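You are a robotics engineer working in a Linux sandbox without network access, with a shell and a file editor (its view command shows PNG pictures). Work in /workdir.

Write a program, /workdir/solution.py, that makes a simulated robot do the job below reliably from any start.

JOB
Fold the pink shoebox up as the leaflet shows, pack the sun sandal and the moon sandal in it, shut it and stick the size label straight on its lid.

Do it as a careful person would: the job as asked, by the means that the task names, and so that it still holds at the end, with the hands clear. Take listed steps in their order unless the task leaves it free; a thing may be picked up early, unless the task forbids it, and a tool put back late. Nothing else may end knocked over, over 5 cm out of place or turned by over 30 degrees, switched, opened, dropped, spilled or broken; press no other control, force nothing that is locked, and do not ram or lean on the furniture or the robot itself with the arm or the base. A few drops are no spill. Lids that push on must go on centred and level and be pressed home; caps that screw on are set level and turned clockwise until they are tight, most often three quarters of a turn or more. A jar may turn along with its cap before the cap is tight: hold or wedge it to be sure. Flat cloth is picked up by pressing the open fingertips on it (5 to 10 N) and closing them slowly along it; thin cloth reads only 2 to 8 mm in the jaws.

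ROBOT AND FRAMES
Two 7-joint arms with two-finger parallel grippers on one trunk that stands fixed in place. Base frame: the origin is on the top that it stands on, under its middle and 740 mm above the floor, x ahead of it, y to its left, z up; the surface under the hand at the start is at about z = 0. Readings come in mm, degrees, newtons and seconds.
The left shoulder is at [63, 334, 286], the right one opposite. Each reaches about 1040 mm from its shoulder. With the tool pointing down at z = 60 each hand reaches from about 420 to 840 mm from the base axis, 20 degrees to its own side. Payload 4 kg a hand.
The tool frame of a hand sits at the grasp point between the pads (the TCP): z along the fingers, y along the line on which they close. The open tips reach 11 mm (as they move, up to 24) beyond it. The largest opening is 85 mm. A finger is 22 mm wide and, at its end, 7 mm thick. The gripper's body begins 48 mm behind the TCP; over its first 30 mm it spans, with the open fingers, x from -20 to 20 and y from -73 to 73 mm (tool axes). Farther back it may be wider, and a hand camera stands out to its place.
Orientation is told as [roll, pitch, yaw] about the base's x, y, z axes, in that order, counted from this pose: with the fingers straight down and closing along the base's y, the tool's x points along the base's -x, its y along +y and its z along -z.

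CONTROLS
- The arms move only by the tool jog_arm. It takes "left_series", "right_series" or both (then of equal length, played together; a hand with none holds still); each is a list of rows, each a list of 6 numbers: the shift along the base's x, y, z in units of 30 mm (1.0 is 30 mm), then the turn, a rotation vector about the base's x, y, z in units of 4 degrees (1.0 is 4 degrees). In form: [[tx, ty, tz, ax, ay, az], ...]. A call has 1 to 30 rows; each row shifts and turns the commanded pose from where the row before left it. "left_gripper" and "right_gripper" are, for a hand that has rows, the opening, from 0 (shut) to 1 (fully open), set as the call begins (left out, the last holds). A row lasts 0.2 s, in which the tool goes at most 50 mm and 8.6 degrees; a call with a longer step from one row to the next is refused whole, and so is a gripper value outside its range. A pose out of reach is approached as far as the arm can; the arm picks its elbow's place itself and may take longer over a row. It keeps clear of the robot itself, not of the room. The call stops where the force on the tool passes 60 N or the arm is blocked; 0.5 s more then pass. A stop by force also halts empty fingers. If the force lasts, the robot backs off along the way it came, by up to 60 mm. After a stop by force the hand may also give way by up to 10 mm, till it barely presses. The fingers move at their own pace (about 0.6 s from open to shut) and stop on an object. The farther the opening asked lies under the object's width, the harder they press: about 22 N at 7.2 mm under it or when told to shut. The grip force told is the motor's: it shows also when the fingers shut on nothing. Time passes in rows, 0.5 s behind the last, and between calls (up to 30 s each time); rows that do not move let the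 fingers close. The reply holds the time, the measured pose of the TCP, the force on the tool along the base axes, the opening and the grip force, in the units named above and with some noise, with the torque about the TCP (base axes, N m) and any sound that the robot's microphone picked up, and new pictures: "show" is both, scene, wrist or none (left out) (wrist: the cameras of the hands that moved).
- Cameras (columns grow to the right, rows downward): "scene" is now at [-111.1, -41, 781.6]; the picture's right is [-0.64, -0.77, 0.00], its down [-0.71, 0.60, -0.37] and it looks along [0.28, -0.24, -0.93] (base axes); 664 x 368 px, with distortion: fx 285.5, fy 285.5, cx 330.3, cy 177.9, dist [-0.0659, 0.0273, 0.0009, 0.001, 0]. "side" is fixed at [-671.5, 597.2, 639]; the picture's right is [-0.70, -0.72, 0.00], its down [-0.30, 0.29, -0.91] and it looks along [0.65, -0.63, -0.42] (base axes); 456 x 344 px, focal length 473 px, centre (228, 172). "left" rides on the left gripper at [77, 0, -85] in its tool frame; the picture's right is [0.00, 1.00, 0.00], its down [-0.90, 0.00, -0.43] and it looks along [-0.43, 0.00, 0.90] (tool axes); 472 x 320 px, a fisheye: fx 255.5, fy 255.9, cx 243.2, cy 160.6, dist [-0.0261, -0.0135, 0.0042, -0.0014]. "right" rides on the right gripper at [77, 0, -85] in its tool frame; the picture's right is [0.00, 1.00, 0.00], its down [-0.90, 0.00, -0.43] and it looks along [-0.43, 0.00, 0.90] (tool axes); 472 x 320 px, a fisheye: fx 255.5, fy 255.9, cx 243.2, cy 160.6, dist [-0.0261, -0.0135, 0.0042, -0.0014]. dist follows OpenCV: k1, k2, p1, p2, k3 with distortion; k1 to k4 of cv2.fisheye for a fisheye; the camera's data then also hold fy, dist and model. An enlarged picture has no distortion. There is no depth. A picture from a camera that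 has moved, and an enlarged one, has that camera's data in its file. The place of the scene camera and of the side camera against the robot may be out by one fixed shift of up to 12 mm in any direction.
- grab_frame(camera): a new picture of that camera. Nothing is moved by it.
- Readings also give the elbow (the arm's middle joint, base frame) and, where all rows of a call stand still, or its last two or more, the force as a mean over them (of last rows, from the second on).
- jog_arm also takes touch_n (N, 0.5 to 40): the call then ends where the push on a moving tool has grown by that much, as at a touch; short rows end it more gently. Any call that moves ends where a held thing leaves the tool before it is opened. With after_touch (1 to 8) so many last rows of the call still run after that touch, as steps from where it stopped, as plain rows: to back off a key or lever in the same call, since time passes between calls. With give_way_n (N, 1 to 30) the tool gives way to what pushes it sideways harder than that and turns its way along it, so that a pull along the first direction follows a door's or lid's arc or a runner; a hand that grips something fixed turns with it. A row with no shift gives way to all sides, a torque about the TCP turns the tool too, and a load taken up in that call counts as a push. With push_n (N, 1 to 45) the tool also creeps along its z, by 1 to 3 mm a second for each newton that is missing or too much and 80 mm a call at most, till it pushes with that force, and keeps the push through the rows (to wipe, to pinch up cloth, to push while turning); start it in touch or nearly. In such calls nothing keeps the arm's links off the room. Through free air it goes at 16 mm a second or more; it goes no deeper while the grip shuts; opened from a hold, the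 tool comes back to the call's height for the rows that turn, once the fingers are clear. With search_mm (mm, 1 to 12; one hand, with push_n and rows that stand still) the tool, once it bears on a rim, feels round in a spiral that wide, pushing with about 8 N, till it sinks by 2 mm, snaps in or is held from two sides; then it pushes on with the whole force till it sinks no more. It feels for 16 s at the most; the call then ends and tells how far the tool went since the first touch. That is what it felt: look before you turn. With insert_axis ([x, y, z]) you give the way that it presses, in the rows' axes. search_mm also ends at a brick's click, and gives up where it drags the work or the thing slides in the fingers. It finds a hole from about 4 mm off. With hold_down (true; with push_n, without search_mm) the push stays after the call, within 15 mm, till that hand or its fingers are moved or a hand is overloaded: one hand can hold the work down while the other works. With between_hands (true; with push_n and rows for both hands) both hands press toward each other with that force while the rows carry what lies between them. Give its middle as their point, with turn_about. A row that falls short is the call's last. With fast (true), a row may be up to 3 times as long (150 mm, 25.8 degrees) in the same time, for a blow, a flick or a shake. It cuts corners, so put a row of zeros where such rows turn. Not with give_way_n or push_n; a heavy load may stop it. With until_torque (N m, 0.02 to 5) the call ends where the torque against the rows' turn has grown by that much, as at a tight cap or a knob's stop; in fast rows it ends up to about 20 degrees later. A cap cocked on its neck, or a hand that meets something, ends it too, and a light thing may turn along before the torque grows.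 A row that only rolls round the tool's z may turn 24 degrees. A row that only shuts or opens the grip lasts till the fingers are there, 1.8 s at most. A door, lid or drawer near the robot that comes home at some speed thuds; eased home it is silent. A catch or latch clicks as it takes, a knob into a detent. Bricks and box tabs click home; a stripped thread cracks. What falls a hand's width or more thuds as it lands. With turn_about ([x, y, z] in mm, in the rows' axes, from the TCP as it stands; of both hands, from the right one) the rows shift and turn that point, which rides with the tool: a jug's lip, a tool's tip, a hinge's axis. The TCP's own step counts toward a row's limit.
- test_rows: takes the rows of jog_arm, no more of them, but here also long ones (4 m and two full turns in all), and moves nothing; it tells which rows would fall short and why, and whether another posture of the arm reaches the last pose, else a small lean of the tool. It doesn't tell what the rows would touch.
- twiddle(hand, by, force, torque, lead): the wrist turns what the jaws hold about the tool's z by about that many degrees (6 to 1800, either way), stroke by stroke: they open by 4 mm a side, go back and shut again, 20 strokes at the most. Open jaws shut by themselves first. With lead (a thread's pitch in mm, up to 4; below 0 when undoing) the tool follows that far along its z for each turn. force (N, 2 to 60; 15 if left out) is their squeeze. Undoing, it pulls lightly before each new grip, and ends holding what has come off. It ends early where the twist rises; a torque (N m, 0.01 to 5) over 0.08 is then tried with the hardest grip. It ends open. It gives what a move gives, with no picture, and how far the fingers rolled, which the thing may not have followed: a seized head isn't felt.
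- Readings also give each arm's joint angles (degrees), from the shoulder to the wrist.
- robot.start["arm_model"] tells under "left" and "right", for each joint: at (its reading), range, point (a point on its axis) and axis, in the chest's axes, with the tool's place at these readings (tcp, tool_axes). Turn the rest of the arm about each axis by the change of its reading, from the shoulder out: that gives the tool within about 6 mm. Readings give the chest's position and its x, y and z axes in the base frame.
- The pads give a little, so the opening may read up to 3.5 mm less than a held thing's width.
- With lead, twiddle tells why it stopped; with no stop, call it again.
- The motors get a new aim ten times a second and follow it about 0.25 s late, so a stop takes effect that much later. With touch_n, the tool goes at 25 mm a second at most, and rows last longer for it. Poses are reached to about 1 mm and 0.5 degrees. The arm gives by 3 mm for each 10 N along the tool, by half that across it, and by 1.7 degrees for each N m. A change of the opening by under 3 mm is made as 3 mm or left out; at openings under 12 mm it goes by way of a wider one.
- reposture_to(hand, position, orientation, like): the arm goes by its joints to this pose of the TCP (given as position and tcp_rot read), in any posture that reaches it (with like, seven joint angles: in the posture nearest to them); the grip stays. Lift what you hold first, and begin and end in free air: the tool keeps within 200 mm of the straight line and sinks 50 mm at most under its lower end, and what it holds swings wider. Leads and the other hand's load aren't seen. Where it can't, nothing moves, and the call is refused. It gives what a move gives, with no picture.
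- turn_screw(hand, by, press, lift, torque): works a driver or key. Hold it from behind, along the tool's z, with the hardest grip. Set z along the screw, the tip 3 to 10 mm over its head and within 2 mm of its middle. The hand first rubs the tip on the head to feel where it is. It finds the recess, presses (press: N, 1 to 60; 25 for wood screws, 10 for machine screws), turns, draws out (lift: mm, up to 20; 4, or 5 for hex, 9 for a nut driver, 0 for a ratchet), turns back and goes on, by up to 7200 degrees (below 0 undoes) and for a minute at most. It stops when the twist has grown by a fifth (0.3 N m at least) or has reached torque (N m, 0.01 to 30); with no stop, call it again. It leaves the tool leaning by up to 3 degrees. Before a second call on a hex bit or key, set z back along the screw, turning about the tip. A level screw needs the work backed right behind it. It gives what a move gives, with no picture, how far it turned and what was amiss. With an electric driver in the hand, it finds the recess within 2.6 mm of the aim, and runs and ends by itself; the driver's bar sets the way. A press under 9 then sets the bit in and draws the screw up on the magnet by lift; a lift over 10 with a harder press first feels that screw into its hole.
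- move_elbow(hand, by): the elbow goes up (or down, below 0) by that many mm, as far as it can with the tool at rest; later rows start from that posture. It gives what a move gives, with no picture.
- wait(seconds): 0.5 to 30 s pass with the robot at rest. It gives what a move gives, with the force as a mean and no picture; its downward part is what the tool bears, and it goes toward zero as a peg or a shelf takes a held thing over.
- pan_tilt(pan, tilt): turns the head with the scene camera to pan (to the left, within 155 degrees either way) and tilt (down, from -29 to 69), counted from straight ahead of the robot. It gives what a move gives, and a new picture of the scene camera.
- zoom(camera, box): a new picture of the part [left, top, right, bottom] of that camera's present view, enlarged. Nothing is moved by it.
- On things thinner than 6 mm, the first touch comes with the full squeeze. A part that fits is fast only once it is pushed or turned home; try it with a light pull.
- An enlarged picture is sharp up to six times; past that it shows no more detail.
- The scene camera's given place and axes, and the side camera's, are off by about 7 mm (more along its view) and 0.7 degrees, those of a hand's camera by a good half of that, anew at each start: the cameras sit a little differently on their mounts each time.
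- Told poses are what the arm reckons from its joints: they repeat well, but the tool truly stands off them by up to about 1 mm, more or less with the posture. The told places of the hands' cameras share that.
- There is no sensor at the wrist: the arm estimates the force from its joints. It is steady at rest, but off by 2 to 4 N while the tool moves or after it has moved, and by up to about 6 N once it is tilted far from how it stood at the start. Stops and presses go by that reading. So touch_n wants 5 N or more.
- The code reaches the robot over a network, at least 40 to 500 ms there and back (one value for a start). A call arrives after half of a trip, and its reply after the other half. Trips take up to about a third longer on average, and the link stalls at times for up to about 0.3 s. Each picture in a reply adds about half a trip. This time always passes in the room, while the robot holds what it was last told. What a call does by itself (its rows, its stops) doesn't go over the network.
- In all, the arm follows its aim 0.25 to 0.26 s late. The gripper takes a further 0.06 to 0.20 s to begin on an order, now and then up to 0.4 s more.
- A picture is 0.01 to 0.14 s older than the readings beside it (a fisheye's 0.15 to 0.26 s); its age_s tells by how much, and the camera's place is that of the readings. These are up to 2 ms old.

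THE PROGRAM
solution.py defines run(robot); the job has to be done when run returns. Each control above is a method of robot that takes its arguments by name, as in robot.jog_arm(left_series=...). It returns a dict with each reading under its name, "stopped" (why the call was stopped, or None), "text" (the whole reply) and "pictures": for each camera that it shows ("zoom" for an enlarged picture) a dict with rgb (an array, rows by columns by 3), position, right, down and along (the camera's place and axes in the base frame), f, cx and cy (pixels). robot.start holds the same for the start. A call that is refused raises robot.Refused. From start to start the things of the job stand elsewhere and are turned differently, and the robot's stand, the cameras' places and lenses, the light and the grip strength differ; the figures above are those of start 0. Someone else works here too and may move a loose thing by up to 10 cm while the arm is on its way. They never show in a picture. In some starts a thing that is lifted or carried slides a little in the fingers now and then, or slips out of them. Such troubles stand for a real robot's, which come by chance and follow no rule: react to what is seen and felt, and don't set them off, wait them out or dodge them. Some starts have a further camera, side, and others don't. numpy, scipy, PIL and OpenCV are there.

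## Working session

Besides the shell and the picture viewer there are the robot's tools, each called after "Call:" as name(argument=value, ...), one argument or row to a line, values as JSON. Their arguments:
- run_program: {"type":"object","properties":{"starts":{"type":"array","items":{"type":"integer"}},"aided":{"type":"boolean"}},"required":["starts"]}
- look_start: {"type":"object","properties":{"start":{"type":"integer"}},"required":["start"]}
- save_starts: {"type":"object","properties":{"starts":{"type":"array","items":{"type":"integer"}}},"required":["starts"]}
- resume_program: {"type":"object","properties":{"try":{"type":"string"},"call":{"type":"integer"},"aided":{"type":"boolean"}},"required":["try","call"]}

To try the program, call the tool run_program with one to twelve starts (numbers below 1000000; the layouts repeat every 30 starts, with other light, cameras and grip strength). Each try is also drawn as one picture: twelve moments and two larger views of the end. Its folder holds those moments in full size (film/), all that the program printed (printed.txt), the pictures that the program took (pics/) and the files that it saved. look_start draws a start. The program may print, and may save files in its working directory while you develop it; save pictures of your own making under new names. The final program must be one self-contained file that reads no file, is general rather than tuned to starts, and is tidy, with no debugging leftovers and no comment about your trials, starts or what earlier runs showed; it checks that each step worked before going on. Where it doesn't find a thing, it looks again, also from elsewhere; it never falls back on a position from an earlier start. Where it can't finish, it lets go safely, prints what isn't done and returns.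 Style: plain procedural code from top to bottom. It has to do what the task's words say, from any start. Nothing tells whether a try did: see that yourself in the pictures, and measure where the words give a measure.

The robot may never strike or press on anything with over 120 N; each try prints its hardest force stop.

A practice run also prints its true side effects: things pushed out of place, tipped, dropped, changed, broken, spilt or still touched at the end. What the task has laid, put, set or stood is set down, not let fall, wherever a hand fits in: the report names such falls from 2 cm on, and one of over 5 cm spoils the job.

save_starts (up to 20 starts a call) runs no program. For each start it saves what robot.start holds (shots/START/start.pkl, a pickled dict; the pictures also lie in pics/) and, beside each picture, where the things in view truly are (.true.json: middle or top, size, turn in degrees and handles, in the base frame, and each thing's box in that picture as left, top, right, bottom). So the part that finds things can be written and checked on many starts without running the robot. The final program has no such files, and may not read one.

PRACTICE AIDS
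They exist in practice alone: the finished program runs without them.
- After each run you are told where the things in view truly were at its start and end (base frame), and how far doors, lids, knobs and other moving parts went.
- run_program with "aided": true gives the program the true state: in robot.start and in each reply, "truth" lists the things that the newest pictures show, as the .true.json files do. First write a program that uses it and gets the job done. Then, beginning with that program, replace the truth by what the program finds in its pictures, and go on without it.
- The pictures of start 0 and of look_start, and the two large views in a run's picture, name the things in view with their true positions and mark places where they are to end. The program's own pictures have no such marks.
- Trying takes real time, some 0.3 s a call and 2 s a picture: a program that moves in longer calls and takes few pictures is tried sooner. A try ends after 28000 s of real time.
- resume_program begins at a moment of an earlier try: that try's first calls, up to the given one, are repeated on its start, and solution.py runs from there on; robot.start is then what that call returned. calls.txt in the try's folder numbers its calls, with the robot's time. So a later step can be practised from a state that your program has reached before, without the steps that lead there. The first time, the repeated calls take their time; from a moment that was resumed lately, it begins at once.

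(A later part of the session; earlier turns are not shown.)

Call:
run_program(
  starts=[14,15,16,17,18,19,20,21,22,23,24,25],
  aided=true,
)

```text
start 14: the program ran to its end; ended at 114 s after 48 calls; force stops 0; side effects: none; picture: runs/057_start14/film.png
truly, at the start (base frame, mm): pink shoebox middle [23.0, -167.0, 1.0], turned -79.0 degrees; sun sandal middle [179.0, 212.0, 14.0], turned -102.0 degrees; pink shoebox inside top [27.0, -166.0, 2.0], turned -79.0 degrees; moon sandal middle [263.0, 18.0, 15.0], turned -1.0 degrees; size label middle [243.0, -504.0, 75.0], turned -115.0 degrees; leaflet middle [494.0, -195.0, 133.0], turned -80.0 degrees; pink shoebox tuck flap middle [294.0, -113.0, 1.0], turned to -0.0 degrees (shut 90.0, open 0.0); label feeder middle [276.0, -519.0, 38.0], turned -115.0 degrees; pink shoebox lid middle [206.0, -131.0, 1.0], turned to -0.0 degrees (shut 90.0, open 0.0); pink shoebox left lid wing middle [187.0, -27.0, 1.0], turned to 0.0 degrees (shut 90.0, open 0.0); pink shoebox right lid wing middle [228.0, -234.0, 1.0], turned to 0.0 degrees (shut 90.0, open 0.0); pink shoebox back wall middle [115.0, -149.0, 1.0], turned to 0.0 degrees (shut 90.0, open 0.0); pink shoebox left back ear middle [91.0, -38.0, 1.0], turned to 0.0 degrees (shut 90.0, open 0.0); pink shoebox right back ear middle [135.0, -260.0, 1.0], turned to -0.0 degrees (shut 90.0, open 0.0); sample box lid middle [353.0, -825.0, 16.0], turned 0.0 degrees
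truly, at the end (base frame, mm): pink shoebox middle [23.0, -167.0, 1.0], turned -79.0 degrees; sun sandal middle [179.0, 212.0, 14.0], turned -102.0 degrees; pink shoebox inside top [27.0, -166.0, 2.0], turned -79.0 degrees; moon sandal middle [263.0, 18.0, 15.0], turned -1.0 degrees; size label middle [243.0, -504.0, 75.0], turned -115.0 degrees
truly, parts that move: pink shoebox tuck flap turns from 90 (shut) to 0 (open) degrees: -0 at the start, -0 to -0 on the way, -0 at the end; pink shoebox lid turns from 90 (shut) to 0 (open) degrees: -0 at the start, -0 to -0 on the way, -0 at the end; pink shoebox left lid wing turns from 90 (shut) to 0 (open) degrees: 0 at the start, 0 to 0 on the way, 0 at the end; pink shoebox right lid wing turns from 90 (shut) to 0 (open) degrees: 0 at the start, 0 to 0 on the way, 0 at the end; pink shoebox back wall turns from 90 (shut) to 0 (open) degrees: 0 at the start, 0 to 0 on the way, 0 at the end; pink shoebox left back ear turns from 90 (shut) to 0 (open) degrees: 0 at the start, 0 to 0 on the way, 0 at the end; pink shoebox right back ear turns from 90 (shut) to 0 (open) degrees: -0 at the start, -0 to -0 on the way, -0 at the end; pink shoebox right outer wall turns from 90 (shut) to 0 (open) degrees: -0 at the start, -0 to -0 on the way, -0 at the end

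start 15: the program ran to its end; ended at 108 s after 46 calls; force stops 0; side effects: none; picture: runs/057_start15/film.png
truly, at the start (base frame, mm): pink shoebox middle [253.0, -443.0, 1.0], turned -64.0 degrees; sun sandal middle [180.0, -43.0, 14.0], turned 132.0 degrees; pink shoebox inside top [257.0, -441.0, 2.0], turned -64.0 degrees; moon sandal middle [274.0, -121.0, 14.0], turned -37.0 degrees; size label middle [558.0, -561.0, 75.0], turned -21.0 degrees; leaflet middle [507.0, -31.0, 133.0], turned -32.0 degrees; pink shoebox left lid wing middle [376.0, -265.0, 1.0], turned to 0.0 degrees (shut 90.0, open 0.0); pink shoebox right back ear middle [385.0, -504.0, 1.0], turned to 0.0 degrees (shut 90.0, open 0.0); label feeder middle [572.0, -526.0, 38.0], turned -21.0 degrees; pink shoebox right lid wing middle [468.0, -456.0, 1.0], turned to 0.0 degrees (shut 90.0, open 0.0); pink shoebox right outer wall middle [307.0, -553.0, 1.0], turned to -0.0 degrees (shut 90.0, open 0.0); pink shoebox right wall top middle [322.0, -586.0, 1.0], turned to 0.0 degrees (shut 90.0, open 0.0); pink shoebox right inner wall middle [338.0, -618.0, 1.0], turned to 0.0 degrees (shut 90.0, open 0.0); pink shoebox back wall middle [338.0, -402.0, 1.0], turned to -0.0 degrees (shut 90.0, open 0.0); pink shoebox left back ear middle [287.0, -301.0, 1.0], turned to 0.0 degrees (shut 90.0, open 0.0); pink shoebox lid middle [421.0, -361.0, 1.0], turned to -0.0 degrees (shut 90.0, open 0.0)
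truly, at the end (base frame, mm): pink shoebox middle [253.0, -443.0, 1.0], turned -64.0 degrees; sun sandal middle [180.0, -43.0, 14.0], turned 132.0 degrees; pink shoebox inside top [257.0, -441.0, 2.0], turned -64.0 degrees; moon sandal middle [274.0, -121.0, 14.0], turned -37.0 degrees; size label middle [558.0, -561.0, 75.0], turned -21.0 degrees
truly, parts that move: pink shoebox left lid wing turns from 90 (shut) to 0 (open) degrees: 0 at the start, 0 to 0 on the way, 0 at the end; pink shoebox right back ear turns from 90 (shut) to 0 (open) degrees: 0 at the start, 0 to 0 on the way, 0 at the end; pink shoebox right lid wing turns from 90 (shut) to 0 (open) degrees: 0 at the start, 0 to 0 on the way, 0 at the end; pink shoebox right outer wall turns from 90 (shut) to 0 (open) degrees: -0 at the start, -0 to -0 on the way, -0 at the end; pink shoebox right wall top turns from 90 (shut) to 0 (open) degrees: 0 at the start, 0 to 0 on the way, 0 at the end; pink shoebox right inner wall turns from 90 (shut) to 0 (open) degrees: 0 at the start, 0 to 0 on the way, 0 at the end; pink shoebox back wall turns from 90 (shut) to 0 (open) degrees: -0 at the start, -0 to -0 on the way, -0 at the end; pink shoebox left back ear turns from 90 (shut) to 0 (open) degrees: 0 at the start, 0 to 0 on the way, 0 at the end

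start 16: the program ran to its end; ended at 109 s after 45 calls; force stops 0; side effects: none; picture: runs/057_start16/film.png
truly, at the start (base frame, mm): pink shoebox middle [39.0, 157.0, 1.0], turned -99.0 degrees; sun sandal middle [220.0, 491.0, 14.0], turned 103.0 degrees; pink shoebox inside top [43.0, 156.0, 2.0], turned -99.0 degrees; moon sandal middle [282.0, 280.0, 15.0], turned 62.0 degrees; size label middle [239.0, -215.0, 75.0], turned -95.0 degrees; leaflet middle [516.0, -33.0, 133.0], turned -91.0 degrees; pink shoebox tuck flap middle [312.0, 112.0, 1.0], turned to 0.0 degrees (shut 90.0, open 0.0); pink shoebox right lid wing middle [207.0, 22.0, 1.0], turned to 0.0 degrees (shut 90.0, open 0.0); pink shoebox lid middle [223.0, 126.0, 1.0], turned to -0.0 degrees (shut 90.0, open 0.0); label feeder middle [276.0, -218.0, 38.0], turned -95.0 degrees; pink shoebox left lid wing middle [242.0, 231.0, 1.0], turned to -0.0 degrees (shut 90.0, open 0.0); pink shoebox right back ear middle [112.0, 31.0, 1.0], turned to 0.0 degrees (shut 90.0, open 0.0); pink shoebox back wall middle [132.0, 141.0, 1.0], turned to -0.0 degrees (shut 90.0, open 0.0); pink shoebox left back ear middle [149.0, 253.0, 1.0], turned to 0.0 degrees (shut 90.0, open 0.0); orange t-shirt middle [205.0, 754.0, 26.0], its own corners (two of the hem, then the upper outer ends) [[223.0, 746.0, 1.0], [188.0, 805.0, 1.0], [167.0, 841.0, 5.0], [271.0, 681.0, 1.0]], the middle of its top edge [204.0, 869.0, 1.0], 24% lying open
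truly, at the end (base frame, mm): pink shoebox middle [39.0, 157.0, 1.0], turned -99.0 degrees; sun sandal middle [220.0, 491.0, 14.0], turned 103.0 degrees; pink shoebox inside top [43.0, 156.0, 2.0], turned -99.0 degrees; moon sandal middle [282.0, 280.0, 15.0], turned 62.0 degrees; size label middle [239.0, -215.0, 75.0], turned -95.0 degrees
truly, parts that move: pink shoebox tuck flap turns from 90 (shut) to 0 (open) degrees: 0 at the start, 0 to 0 on the way, 0 at the end; pink shoebox right lid wing turns from 90 (shut) to 0 (open) degrees: 0 at the start, 0 to 0 on the way, 0 at the end; pink shoebox lid turns from 90 (shut) to 0 (open) degrees: -0 at the start, -0 to -0 on the way, -0 at the end; pink shoebox left lid wing turns from 90 (shut) to 0 (open) degrees: -0 at the start, -0 to -0 on the way, -0 at the end; pink shoebox right back ear turns from 90 (shut) to 0 (open) degrees: 0 at the start, 0 to 0 on the way, 0 at the end; pink shoebox back wall turns from 90 (shut) to 0 (open) degrees: -0 at the start, -0 to -0 on the way, -0 at the end; pink shoebox left back ear turns from 90 (shut) to 0 (open) degrees: 0 at the start, 0 to 0 on the way, 0 at the end; pink shoebox left outer wall turns from 90 (shut) to 0 (open) degrees: -0 at the start, -0 to -0 on the way, -0 at the end

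start 17: the program ran to its end; ended at 109 s after 46 calls; force stops 0; side effects: none; picture: runs/057_start17/film.png
truly, at the start (base frame, mm): pink shoebox middle [277.0, -442.0, 1.0], turned -62.0 degrees; sun sandal middle [114.0, -77.0, 14.0], turned -150.0 degrees; pink shoebox inside top [281.0, -440.0, 2.0], turned -62.0 degrees; moon sandal middle [330.0, -90.0, 14.0], turned -68.0 degrees; size label middle [628.0, -440.0, 75.0], turned -30.0 degrees; leaflet middle [580.0, -61.0, 133.0], turned -49.0 degrees; pink shoebox right back ear middle [412.0, -497.0, 1.0], turned to 0.0 degrees (shut 90.0, open 0.0); pink shoebox right lid wing middle [493.0, -446.0, 1.0], turned to 0.0 degrees (shut 90.0, open 0.0); pink shoebox back wall middle [360.0, -397.0, 1.0], turned to -0.0 degrees (shut 90.0, open 0.0); pink shoebox lid middle [442.0, -353.0, 1.0], turned to -0.0 degrees (shut 90.0, open 0.0); pink shoebox right outer wall middle [335.0, -550.0, 1.0], turned to -0.0 degrees (shut 90.0, open 0.0); pink shoebox right wall top middle [353.0, -582.0, 1.0], turned to 0.0 degrees (shut 90.0, open 0.0); label feeder middle [646.0, -408.0, 38.0], turned -30.0 degrees; pink shoebox tuck flap middle [521.0, -311.0, 1.0], turned to -0.0 degrees (shut 90.0, open 0.0); pink shoebox right inner wall middle [370.0, -613.0, 1.0], turned to 0.0 degrees (shut 90.0, open 0.0); pink shoebox left lid wing middle [393.0, -260.0, 1.0], turned to 0.0 degrees (shut 90.0, open 0.0)
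truly, at the end (base frame, mm): pink shoebox middle [277.0, -442.0, 1.0], turned -62.0 degrees; sun sandal middle [114.0, -77.0, 14.0], turned -150.0 degrees; pink shoebox inside top [281.0, -440.0, 2.0], turned -62.0 degrees; moon sandal middle [330.0, -90.0, 14.0], turned -68.0 degrees; size label middle [628.0, -440.0, 75.0], turned -30.0 degrees
truly, parts that move: pink shoebox right back ear turns from 90 (shut) to 0 (open) degrees: 0 at the start, 0 to 0 on the way, 0 at the end; pink shoebox right lid wing turns from 90 (shut) to 0 (open) degrees: 0 at the start, 0 to 0 on the way, 0 at the end; pink shoebox back wall turns from 90 (shut) to 0 (open) degrees: -0 at the start, -0 to -0 on the way, -0 at the end; pink shoebox lid turns from 90 (shut) to 0 (open) degrees: -0 at the start, -0 to -0 on the way, -0 at the end; pink shoebox right outer wall turns from 90 (shut) to 0 (open) degrees: -0 at the start, -0 to -0 on the way, -0 at the end; pink shoebox right wall top turns from 90 (shut) to 0 (open) degrees: 0 at the start, 0 to 0 on the way, 0 at the end; pink shoebox tuck flap turns from 90 (shut) to 0 (open) degrees: -0 at the start, -0 to -0 on the way, -0 at the end; pink shoebox right inner wall turns from 90 (shut) to 0 (open) degrees: 0 at the start, 0 to 0 on the way, 0 at the end

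start 18: the program ran to its end; ended at 104 s after 44 calls; force stops 0; side effects: none; picture: runs/057_start18/film.png
truly, at the start (base frame, mm): pink shoebox middle [309.0, -377.0, 1.0], turned -57.0 degrees; sun sandal middle [133.0, -79.0, 14.0], turned -15.0 degrees; pink shoebox inside top [312.0, -375.0, 2.0], turned -57.0 degrees; moon sandal middle [326.0, -89.0, 14.0], turned 117.0 degrees; size label middle [634.0, -456.0, 75.0], turned -13.0 degrees; pink shoebox left lid wing middle [410.0, -186.0, 1.0], turned to 0.0 degrees (shut 90.0, open 0.0); pink shoebox left back ear middle [325.0, -232.0, 1.0], turned to 0.0 degrees (shut 90.0, open 0.0); leaflet middle [645.0, -117.0, 133.0], turned -42.0 degrees; pink shoebox right back ear middle [448.0, -421.0, 1.0], turned to 0.0 degrees (shut 90.0, open 0.0); pink shoebox right outer wall middle [375.0, -480.0, 1.0], turned to -0.0 degrees (shut 90.0, open 0.0); pink shoebox right wall top middle [395.0, -510.0, 1.0], turned to 0.0 degrees (shut 90.0, open 0.0); pink shoebox right inner wall middle [414.0, -540.0, 1.0], turned to 0.0 degrees (shut 90.0, open 0.0); pink shoebox back wall middle [388.0, -326.0, 1.0], turned to -0.0 degrees (shut 90.0, open 0.0); pink shoebox right lid wing middle [524.0, -364.0, 1.0], turned to 0.0 degrees (shut 90.0, open 0.0); pink shoebox left inner wall middle [203.0, -213.0, 1.0], turned to 0.0 degrees (shut 90.0, open 0.0); pink shoebox tuck flap middle [541.0, -227.0, 1.0], turned to -0.0 degrees (shut 90.0, open 0.0)
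truly, at the end (base frame, mm): pink shoebox middle [309.0, -377.0, 1.0], turned -57.0 degrees; sun sandal middle [133.0, -79.0, 14.0], turned -15.0 degrees; pink shoebox inside top [312.0, -375.0, 2.0], turned -57.0 degrees; moon sandal middle [326.0, -89.0, 14.0], turned 117.0 degrees; size label middle [634.0, -456.0, 75.0], turned -13.0 degrees
truly, parts that move: pink shoebox left lid wing turns from 90 (shut) to 0 (open) degrees: 0 at the start, 0 to 0 on the way, 0 at the end; pink shoebox left back ear turns from 90 (shut) to 0 (open) degrees: 0 at the start, 0 to 0 on the way, 0 at the end; pink shoebox right back ear turns from 90 (shut) to 0 (open) degrees: 0 at the start, 0 to 0 on the way, 0 at the end; pink shoebox right outer wall turns from 90 (shut) to 0 (open) degrees: -0 at the start, -0 to -0 on the way, -0 at the end; pink shoebox right wall top turns from 90 (shut) to 0 (open) degrees: 0 at the start, 0 to 0 on the way, 0 at the end; pink shoebox right inner wall turns from 90 (shut) to 0 (open) degrees: 0 at the start, 0 to 0 on the way, 0 at the end; pink shoebox back wall turns from 90 (shut) to 0 (open) degrees: -0 at the start, -0 to -0 on the way, -0 at the end; pink shoebox right lid wing turns from 90 (shut) to 0 (open) degrees: 0 at the start, 0 to 0 on the way, 0 at the end

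start 19: the program ran to its end; ended at 31 s after 17 calls; force stops 0; side effects: none; picture: runs/057_start19/film.png
truly, at the start (base frame, mm): pink shoebox middle [404.0, 389.0, 1.0], turned 93.0 degrees; sun sandal middle [189.0, 113.0, 14.0], turned -178.0 degrees; pink shoebox inside top [400.0, 388.0, 2.0], turned 93.0 degrees; moon sandal middle [121.0, 232.0, 14.0], turned 103.0 degrees; size label middle [164.0, 675.0, 75.0], turned 61.0 degrees; pink shoebox left inner wall middle [416.0, 194.0, 1.0], turned to 0.0 degrees (shut 90.0, open 0.0); pink shoebox left wall top middle [413.0, 230.0, 1.0], turned to 0.0 degrees (shut 90.0, open 0.0); pink shoebox left outer wall middle [411.0, 266.0, 1.0], turned to -0.0 degrees (shut 90.0, open 0.0); pink shoebox left front ear middle [503.0, 282.0, 1.0], turned to -0.0 degrees (shut 90.0, open 0.0); pink shoebox right outer wall middle [397.0, 511.0, 1.0], turned to -0.0 degrees (shut 90.0, open 0.0); pink shoebox right wall top middle [395.0, 547.0, 1.0], turned to 0.0 degrees (shut 90.0, open 0.0); pink shoebox left back ear middle [318.0, 271.0, 1.0], turned to 0.0 degrees (shut 90.0, open 0.0); pink shoebox right back ear middle [305.0, 496.0, 1.0], turned to 0.0 degrees (shut 90.0, open 0.0); pink shoebox right inner wall middle [392.0, 583.0, 1.0], turned to 0.0 degrees (shut 90.0, open 0.0); pink shoebox right front ear middle [490.0, 507.0, 1.0], turned to -0.0 degrees (shut 90.0, open 0.0); pink shoebox back wall middle [310.0, 383.0, 1.0], turned to -0.0 degrees (shut 90.0, open 0.0)
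truly, at the end (base frame, mm): pink shoebox middle [404.0, 389.0, 1.0], turned 93.0 degrees; sun sandal middle [189.0, 113.0, 14.0], turned -178.0 degrees; pink shoebox inside top [400.0, 388.0, 2.0], turned 93.0 degrees; moon sandal middle [121.0, 232.0, 14.0], turned 103.0 degrees; size label middle [164.0, 675.0, 75.0], turned 61.0 degrees
truly, parts that move: pink shoebox left inner wall turns from 90 (shut) to 0 (open) degrees: 0 at the start, 0 to 0 on the way, 0 at the end; pink shoebox left wall top turns from 90 (shut) to 0 (open) degrees: 0 at the start, 0 to 0 on the way, 0 at the end; pink shoebox left outer wall turns from 90 (shut) to 0 (open) degrees: -0 at the start, -0 to -0 on the way, -0 at the end; pink shoebox left front ear turns from 90 (shut) to 0 (open) degrees: -0 at the start, -0 to -0 on the way, -0 at the end; pink shoebox right outer wall turns from 90 (shut) to 0 (open) degrees: -0 at the start, -0 to -0 on the way, -0 at the end; pink shoebox right wall top turns from 90 (shut) to 0 (open) degrees: 0 at the start, 0 to 0 on the way, 0 at the end; pink shoebox left back ear turns from 90 (shut) to 0 (open) degrees: 0 at the start, 0 to 0 on the way, 0 at the end; pink shoebox right back ear turns from 90 (shut) to 0 (open) degrees: 0 at the start, 0 to 0 on the way, 0 at the end

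start 20: the program ran to its end; ended at 34 s after 17 calls; force stops 0; side effects: none; picture: runs/057_start20/film.png
truly, at the start (base frame, mm): pink shoebox middle [344.0, 413.0, 1.0], turned 122.0 degrees; sun sandal middle [191.0, 250.0, 16.0], turned 178.0 degrees; pink shoebox inside top [341.0, 411.0, 2.0], turned 122.0 degrees; moon sandal middle [247.0, 136.0, 14.0], turned -94.0 degrees; size label middle [176.0, 833.0, 75.0], turned 75.0 degrees; pink shoebox right front ear middle [363.0, 557.0, 1.0], turned to -0.0 degrees (shut 90.0, open 0.0); pink shoebox front wall middle [423.0, 462.0, 1.0], turned to 0.0 degrees (shut 90.0, open 0.0); pink shoebox left inner wall middle [447.0, 248.0, 1.0], turned to 0.0 degrees (shut 90.0, open 0.0); pink shoebox left lid wing middle [241.0, 223.0, 1.0], turned to 0.0 degrees (shut 90.0, open 0.0); pink shoebox left back ear middle [325.0, 268.0, 1.0], turned to 0.0 degrees (shut 90.0, open 0.0); pink shoebox left wall top middle [428.0, 278.0, 1.0], turned to 0.0 degrees (shut 90.0, open 0.0); pink shoebox right outer wall middle [279.0, 517.0, 1.0], turned to -0.0 degrees (shut 90.0, open 0.0); pink shoebox right wall top middle [260.0, 547.0, 1.0], turned to -0.0 degrees (shut 90.0, open 0.0); pink shoebox left outer wall middle [409.0, 309.0, 1.0], turned to 0.0 degrees (shut 90.0, open 0.0); pink shoebox left front ear middle [482.0, 366.0, 1.0], turned to -0.0 degrees (shut 90.0, open 0.0); pink shoebox right inner wall middle [241.0, 578.0, 1.0], turned to -0.0 degrees (shut 90.0, open 0.0)
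truly, at the end (base frame, mm): pink shoebox middle [344.0, 413.0, 1.0], turned 122.0 degrees; sun sandal middle [191.0, 250.0, 16.0], turned 178.0 degrees; pink shoebox inside top [341.0, 411.0, 2.0], turned 122.0 degrees; moon sandal middle [247.0, 136.0, 14.0], turned -94.0 degrees; size label middle [176.0, 833.0, 75.0], turned 75.0 degrees
truly, parts that move: pink shoebox right front ear turns from 90 (shut) to 0 (open) degrees: -0 at the start, -0 to -0 on the way, -0 at the end; pink shoebox front wall turns from 90 (shut) to 0 (open) degrees: 0 at the start, 0 to 0 on the way, 0 at the end; pink shoebox left inner wall turns from 90 (shut) to 0 (open) degrees: 0 at the start, 0 to 0 on the way, 0 at the end; pink shoebox left lid wing turns from 90 (shut) to 0 (open) degrees: 0 at the start, 0 to 0 on the way, 0 at the end; pink shoebox left back ear turns from 90 (shut) to 0 (open) degrees: 0 at the start, 0 to 0 on the way, 0 at the end; pink shoebox left wall top turns from 90 (shut) to 0 (open) degrees: 0 at the start, 0 to 0 on the way, 0 at the end; pink shoebox right outer wall turns from 90 (shut) to 0 (open) degrees: -0 at the start, -0 to -0 on the way, -0 at the end; pink shoebox right wall top turns from 90 (shut) to 0 (open) degrees: -0 at the start, -0 to -0 on the way, -0 at the end

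start 21: the program ran to its end; ended at 134 s after 48 calls; force stops 0; side effects: none; picture: runs/057_start21/film.png
truly, at the start (base frame, mm): pink shoebox middle [274.0, -510.0, 1.0], turned -23.0 degrees; sun sandal middle [221.0, -121.0, 14.0], turned -36.0 degrees; pink shoebox inside top [275.0, -506.0, 2.0], turned -23.0 degrees; moon sandal middle [305.0, -189.0, 14.0], turned -63.0 degrees; size label middle [578.0, -505.0, 75.0], turned -46.0 degrees; pink shoebox right inner wall middle [453.0, -585.0, 1.0], turned to 0.0 degrees (shut 90.0, open 0.0); pink shoebox right wall top middle [420.0, -572.0, 1.0], turned to 0.0 degrees (shut 90.0, open 0.0); pink shoebox right outer wall middle [387.0, -558.0, 1.0], turned to 0.0 degrees (shut 90.0, open 0.0); pink shoebox right front ear middle [342.0, -639.0, 1.0], turned to -0.0 degrees (shut 90.0, open 0.0); pink shoebox right back ear middle [413.0, -469.0, 1.0], turned to 0.0 degrees (shut 90.0, open 0.0); leaflet middle [594.0, -126.0, 133.0], turned -45.0 degrees; pink shoebox front wall middle [238.0, -597.0, 1.0], turned to 0.0 degrees (shut 90.0, open 0.0); label feeder middle [605.0, -479.0, 38.0], turned -46.0 degrees; pink shoebox back wall middle [310.0, -423.0, 1.0], turned to 0.0 degrees (shut 90.0, open 0.0); pink shoebox right lid wing middle [444.0, -378.0, 1.0], turned to -0.0 degrees (shut 90.0, open 0.0); pink shoebox tuck flap middle [381.0, -255.0, 1.0], turned to 0.0 degrees (shut 90.0, open 0.0)
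truly, at the end (base frame, mm): pink shoebox middle [274.0, -510.0, 1.0], turned -23.0 degrees; sun sandal middle [221.0, -121.0, 14.0], turned -36.0 degrees; pink shoebox inside top [275.0, -506.0, 2.0], turned -23.0 degrees; moon sandal middle [305.0, -189.0, 14.0], turned -63.0 degrees; size label middle [578.0, -505.0, 75.0], turned -46.0 degrees
truly, parts that move: pink shoebox right inner wall turns from 90 (shut) to 0 (open) degrees: 0 at the start, 0 to 0 on the way, 0 at the end; pink shoebox right wall top turns from 90 (shut) to 0 (open) degrees: 0 at the start, 0 to 0 on the way, 0 at the end; pink shoebox right outer wall turns from 90 (shut) to 0 (open) degrees: 0 at the start, 0 to 0 on the way, 0 at the end; pink shoebox right front ear turns from 90 (shut) to 0 (open) degrees: -0 at the start, -0 to -0 on the way, -0 at the end; pink shoebox right back ear turns from 90 (shut) to 0 (open) degrees: 0 at the start, 0 to 0 on the way, 0 at the end; pink shoebox front wall turns from 90 (shut) to 0 (open) degrees: 0 at the start, 0 to 0 on the way, 0 at the end; pink shoebox back wall turns from 90 (shut) to 0 (open) degrees: 0 at the start, 0 to 0 on the way, 0 at the end; pink shoebox right lid wing turns from 90 (shut) to 0 (open) degrees: -0 at the start, -0 to -0 on the way, -0 at the end

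start 22: the program ran to its end; ended at 108 s after 46 calls; force stops 0; side effects: none; picture: runs/057_start22/film.png
truly, at the start (base frame, mm): pink shoebox middle [62.0, 167.0, 1.0], turned -99.0 degrees; sun sandal middle [251.0, 448.0, 14.0], turned -160.0 degrees; pink shoebox inside top [66.0, 166.0, 2.0], turned -99.0 degrees; moon sandal middle [253.0, 266.0, 16.0], turned -112.0 degrees; size label middle [248.0, -201.0, 75.0], turned -89.0 degrees; leaflet middle [508.0, 163.0, 133.0], turned -89.0 degrees; pink shoebox tuck flap middle [336.0, 125.0, 1.0], turned to 0.0 degrees (shut 90.0, open 0.0); pink shoebox right lid wing middle [232.0, 34.0, 1.0], turned to 0.0 degrees (shut 90.0, open 0.0); pink shoebox lid middle [247.0, 139.0, 1.0], turned to 0.0 degrees (shut 90.0, open 0.0); label feeder middle [285.0, -201.0, 38.0], turned -89.0 degrees; pink shoebox left lid wing middle [264.0, 243.0, 1.0], turned to -0.0 degrees (shut 90.0, open 0.0); pink shoebox right back ear middle [137.0, 42.0, 1.0], turned to 0.0 degrees (shut 90.0, open 0.0); pink shoebox back wall middle [155.0, 153.0, 1.0], turned to -0.0 degrees (shut 90.0, open 0.0); pink shoebox left back ear middle [171.0, 264.0, 1.0], turned to -0.0 degrees (shut 90.0, open 0.0); pink shoebox right outer wall middle [44.0, 46.0, 1.0], turned to -0.0 degrees (shut 90.0, open 0.0); pink shoebox right wall top middle [39.0, 10.0, 1.0], turned to 0.0 degrees (shut 90.0, open 0.0)
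truly, at the end (base frame, mm): pink shoebox middle [62.0, 167.0, 1.0], turned -99.0 degrees; sun sandal middle [251.0, 448.0, 14.0], turned -160.0 degrees; pink shoebox inside top [66.0, 166.0, 2.0], turned -99.0 degrees; moon sandal middle [253.0, 266.0, 16.0], turned -112.0 degrees; size label middle [248.0, -201.0, 75.0], turned -89.0 degrees
truly, parts that move: pink shoebox tuck flap turns from 90 (shut) to 0 (open) degrees: 0 at the start, 0 to 0 on the way, 0 at the end; pink shoebox right lid wing turns from 90 (shut) to 0 (open) degrees: 0 at the start, 0 to 0 on the way, 0 at the end; pink shoebox lid turns from 90 (shut) to 0 (open) degrees: 0 at the start, 0 to 0 on the way, 0 at the end; pink shoebox left lid wing turns from 90 (shut) to 0 (open) degrees: -0 at the start, -0 to -0 on the way, -0 at the end; pink shoebox right back ear turns from 90 (shut) to 0 (open) degrees: 0 at the start, 0 to 0 on the way, 0 at the end; pink shoebox back wall turns from 90 (shut) to 0 (open) degrees: -0 at the start, -0 to -0 on the way, -0 at the end; pink shoebox left back ear turns from 90 (shut) to 0 (open) degrees: -0 at the start, -0 to -0 on the way, -0 at the end; pink shoebox right outer wall turns from 90 (shut) to 0 (open) degrees: -0 at the start, -0 to -0 on the way, -0 at the end

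start 23: the program ran to its end; ended at 116 s after 43 calls; force stops 0; side effects: none; picture: runs/057_start23/film.png
truly, at the start (base frame, mm): pink shoebox middle [243.0, -413.0, 1.0], turned -68.0 degrees; sun sandal middle [117.0, -133.0, 14.0], turned 51.0 degrees; pink shoebox inside top [247.0, -411.0, 2.0], turned -68.0 degrees; moon sandal middle [283.0, -184.0, 14.0], turned -49.0 degrees; size label middle [585.0, -531.0, 75.0], turned -26.0 degrees; label feeder middle [601.0, -497.0, 38.0], turned -26.0 degrees; pink shoebox right back ear middle [371.0, -482.0, 1.0], turned to 0.0 degrees (shut 90.0, open 0.0); pink shoebox right lid wing middle [457.0, -440.0, 1.0], turned to 0.0 degrees (shut 90.0, open 0.0); pink shoebox right inner wall middle [316.0, -593.0, 1.0], turned to 0.0 degrees (shut 90.0, open 0.0); pink shoebox right wall top middle [303.0, -560.0, 1.0], turned to 0.0 degrees (shut 90.0, open 0.0); leaflet middle [612.0, -141.0, 133.0], turned -44.0 degrees; pink shoebox right outer wall middle [289.0, -526.0, 1.0], turned to -0.0 degrees (shut 90.0, open 0.0); pink shoebox left lid wing middle [377.0, -244.0, 1.0], turned to 0.0 degrees (shut 90.0, open 0.0); pink shoebox lid middle [416.0, -342.0, 1.0], turned to -0.0 degrees (shut 90.0, open 0.0); pink shoebox back wall middle [330.0, -377.0, 1.0], turned to -0.0 degrees (shut 90.0, open 0.0); pink shoebox left back ear middle [286.0, -274.0, 1.0], turned to 0.0 degrees (shut 90.0, open 0.0)
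truly, at the end (base frame, mm): pink shoebox middle [243.0, -413.0, 1.0], turned -68.0 degrees; sun sandal middle [117.0, -133.0, 14.0], turned 51.0 degrees; pink shoebox inside top [247.0, -411.0, 2.0], turned -68.0 degrees; moon sandal middle [283.0, -184.0, 14.0], turned -49.0 degrees; size label middle [585.0, -531.0, 75.0], turned -26.0 degrees
truly, parts that move: pink shoebox right back ear turns from 90 (shut) to 0 (open) degrees: 0 at the start, 0 to 0 on the way, 0 at the end; pink shoebox right lid wing turns from 90 (shut) to 0 (open) degrees: 0 at the start, 0 to 0 on the way, 0 at the end; pink shoebox right inner wall turns from 90 (shut) to 0 (open) degrees: 0 at the start, 0 to 0 on the way, 0 at the end; pink shoebox right wall top turns from 90 (shut) to 0 (open) degrees: 0 at the start, 0 to 0 on the way, 0 at the end; pink shoebox right outer wall turns from 90 (shut) to 0 (open) degrees: -0 at the start, -0 to -0 on the way, -0 at the end; pink shoebox left lid wing turns from 90 (shut) to 0 (open) degrees: 0 at the start, 0 to 0 on the way, 0 at the end; pink shoebox lid turns from 90 (shut) to 0 (open) degrees: -0 at the start, -0 to -0 on the way, -0 at the end; pink shoebox back wall turns from 90 (shut) to 0 (open) degrees: -0 at the start, -0 to -0 on the way, -0 at the end

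start 24: the program ran to its end; ended at 104 s after 44 calls; force stops 0; side effects: none; picture: runs/057_start24/film.png
truly, at the start (base frame, mm): pink shoebox middle [291.0, -396.0, 1.0], turned -75.0 degrees; sun sandal middle [183.0, -39.0, 14.0], turned 145.0 degrees; pink shoebox inside top [295.0, -395.0, 2.0], turned -75.0 degrees; moon sandal middle [272.0, -112.0, 14.0], turned -48.0 degrees; size label middle [571.0, -471.0, 75.0], turned -79.0 degrees; leaflet middle [590.0, -79.0, 133.0], turned -50.0 degrees; pink shoebox right back ear middle [409.0, -480.0, 1.0], turned to 0.0 degrees (shut 90.0, open 0.0); pink shoebox right outer wall middle [323.0, -514.0, 1.0], turned to 0.0 degrees (shut 90.0, open 0.0); pink shoebox right wall top middle [332.0, -549.0, 1.0], turned to 0.0 degrees (shut 90.0, open 0.0); pink shoebox right inner wall middle [342.0, -584.0, 1.0], turned to 0.0 degrees (shut 90.0, open 0.0); pink shoebox right lid wing middle [500.0, -449.0, 1.0], turned to 0.0 degrees (shut 90.0, open 0.0); pink shoebox back wall middle [382.0, -371.0, 1.0], turned to 0.0 degrees (shut 90.0, open 0.0); pink shoebox left lid wing middle [444.0, -244.0, 1.0], turned to 0.0 degrees (shut 90.0, open 0.0); label feeder middle [607.0, -463.0, 38.0], turned -79.0 degrees; pink shoebox lid middle [471.0, -347.0, 1.0], turned to -0.0 degrees (shut 90.0, open 0.0); pink shoebox right front ear middle [231.0, -529.0, 1.0], turned to 0.0 degrees (shut 90.0, open 0.0)
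truly, at the end (base frame, mm): pink shoebox middle [291.0, -396.0, 1.0], turned -75.0 degrees; sun sandal middle [183.0, -39.0, 14.0], turned 145.0 degrees; pink shoebox inside top [295.0, -395.0, 2.0], turned -75.0 degrees; moon sandal middle [272.0, -112.0, 14.0], turned -48.0 degrees; size label middle [571.0, -471.0, 75.0], turned -79.0 degrees
truly, parts that move: pink shoebox right back ear turns from 90 (shut) to 0 (open) degrees: 0 at the start, 0 to 0 on the way, 0 at the end; pink shoebox right outer wall turns from 90 (shut) to 0 (open) degrees: 0 at the start, 0 to 0 on the way, 0 at the end; pink shoebox right wall top turns from 90 (shut) to 0 (open) degrees: 0 at the start, 0 to 0 on the way, 0 at the end; pink shoebox right inner wall turns from 90 (shut) to 0 (open) degrees: 0 at the start, 0 to 0 on the way, 0 at the end; pink shoebox right lid wing turns from 90 (shut) to 0 (open) degrees: 0 at the start, 0 to 0 on the way, 0 at the end; pink shoebox back wall turns from 90 (shut) to 0 (open) degrees: 0 at the start, 0 to 0 on the way, 0 at the end; pink shoebox left lid wing turns from 90 (shut) to 0 (open) degrees: 0 at the start, 0 to 0 on the way, 0 at the end; pink shoebox lid turns from 90 (shut) to 0 (open) degrees: -0 at the start, -0 to -0 on the way, -0 at the end

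start 25: the program ran to its end; ended at 114 s after 46 calls; force stops 0; side effects: none; picture: runs/057_start25/film.png
truly, at the start (base frame, mm): pink shoebox middle [244.0, -413.0, 1.0], turned -60.0 degrees; sun sandal middle [121.0, -31.0, 14.0], turned -62.0 degrees; pink shoebox inside top [247.0, -411.0, 2.0], turned -60.0 degrees; moon sandal middle [216.0, -117.0, 14.0], turned -43.0 degrees; size label middle [498.0, -583.0, 75.0], turned -29.0 degrees; label feeder middle [515.0, -551.0, 38.0], turned -29.0 degrees; leaflet middle [462.0, 0.0, 133.0], turned -46.0 degrees; pink shoebox right back ear middle [380.0, -465.0, 1.0], turned to 0.0 degrees (shut 90.0, open 0.0); pink shoebox right lid wing middle [459.0, -412.0, 1.0], turned to 0.0 degrees (shut 90.0, open 0.0); pink shoebox right inner wall middle [341.0, -582.0, 1.0], turned to 0.0 degrees (shut 90.0, open 0.0); pink shoebox right wall top middle [323.0, -551.0, 1.0], turned to 0.0 degrees (shut 90.0, open 0.0); pink shoebox right outer wall middle [305.0, -520.0, 1.0], turned to -0.0 degrees (shut 90.0, open 0.0); pink shoebox back wall middle [325.0, -367.0, 1.0], turned to -0.0 degrees (shut 90.0, open 0.0); pink shoebox lid middle [406.0, -320.0, 1.0], turned to -0.0 degrees (shut 90.0, open 0.0); pink shoebox right front ear middle [220.0, -557.0, 1.0], turned to -0.0 degrees (shut 90.0, open 0.0); pink shoebox tuck flap middle [484.0, -276.0, 1.0], turned to -0.0 degrees (shut 90.0, open 0.0)
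truly, at the end (base frame, mm): pink shoebox middle [244.0, -413.0, 1.0], turned -60.0 degrees; sun sandal middle [121.0, -31.0, 14.0], turned -62.0 degrees; pink shoebox inside top [247.0, -411.0, 2.0], turned -60.0 degrees; moon sandal middle [216.0, -117.0, 14.0], turned -43.0 degrees; size label middle [498.0, -583.0, 75.0], turned -29.0 degrees
truly, parts that move: pink shoebox right back ear turns from 90 (shut) to 0 (open) degrees: 0 at the start, 0 to 0 on the way, 0 at the end; pink shoebox right lid wing turns from 90 (shut) to 0 (open) degrees: 0 at the start, 0 to 0 on the way, 0 at the end; pink shoebox right inner wall turns from 90 (shut) to 0 (open) degrees: 0 at the start, 0 to 0 on the way, 0 at the end; pink shoebox right wall top turns from 90 (shut) to 0 (open) degrees: 0 at the start, 0 to 0 on the way, 0 at the end; pink shoebox right outer wall turns from 90 (shut) to 0 (open) degrees: -0 at the start, -0 to -0 on the way, -0 at the end; pink shoebox back wall turns from 90 (shut) to 0 (open) degrees: -0 at the start, -0 to -0 on the way, -0 at the end; pink shoebox lid turns from 90 (shut) to 0 (open) degrees: -0 at the start, -0 to -0 on the way, -0 at the end; pink shoebox right front ear turns from 90 (shut) to 0 (open) degrees: -0 at the start, -0 to -0 on the way, -0 at the end
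```

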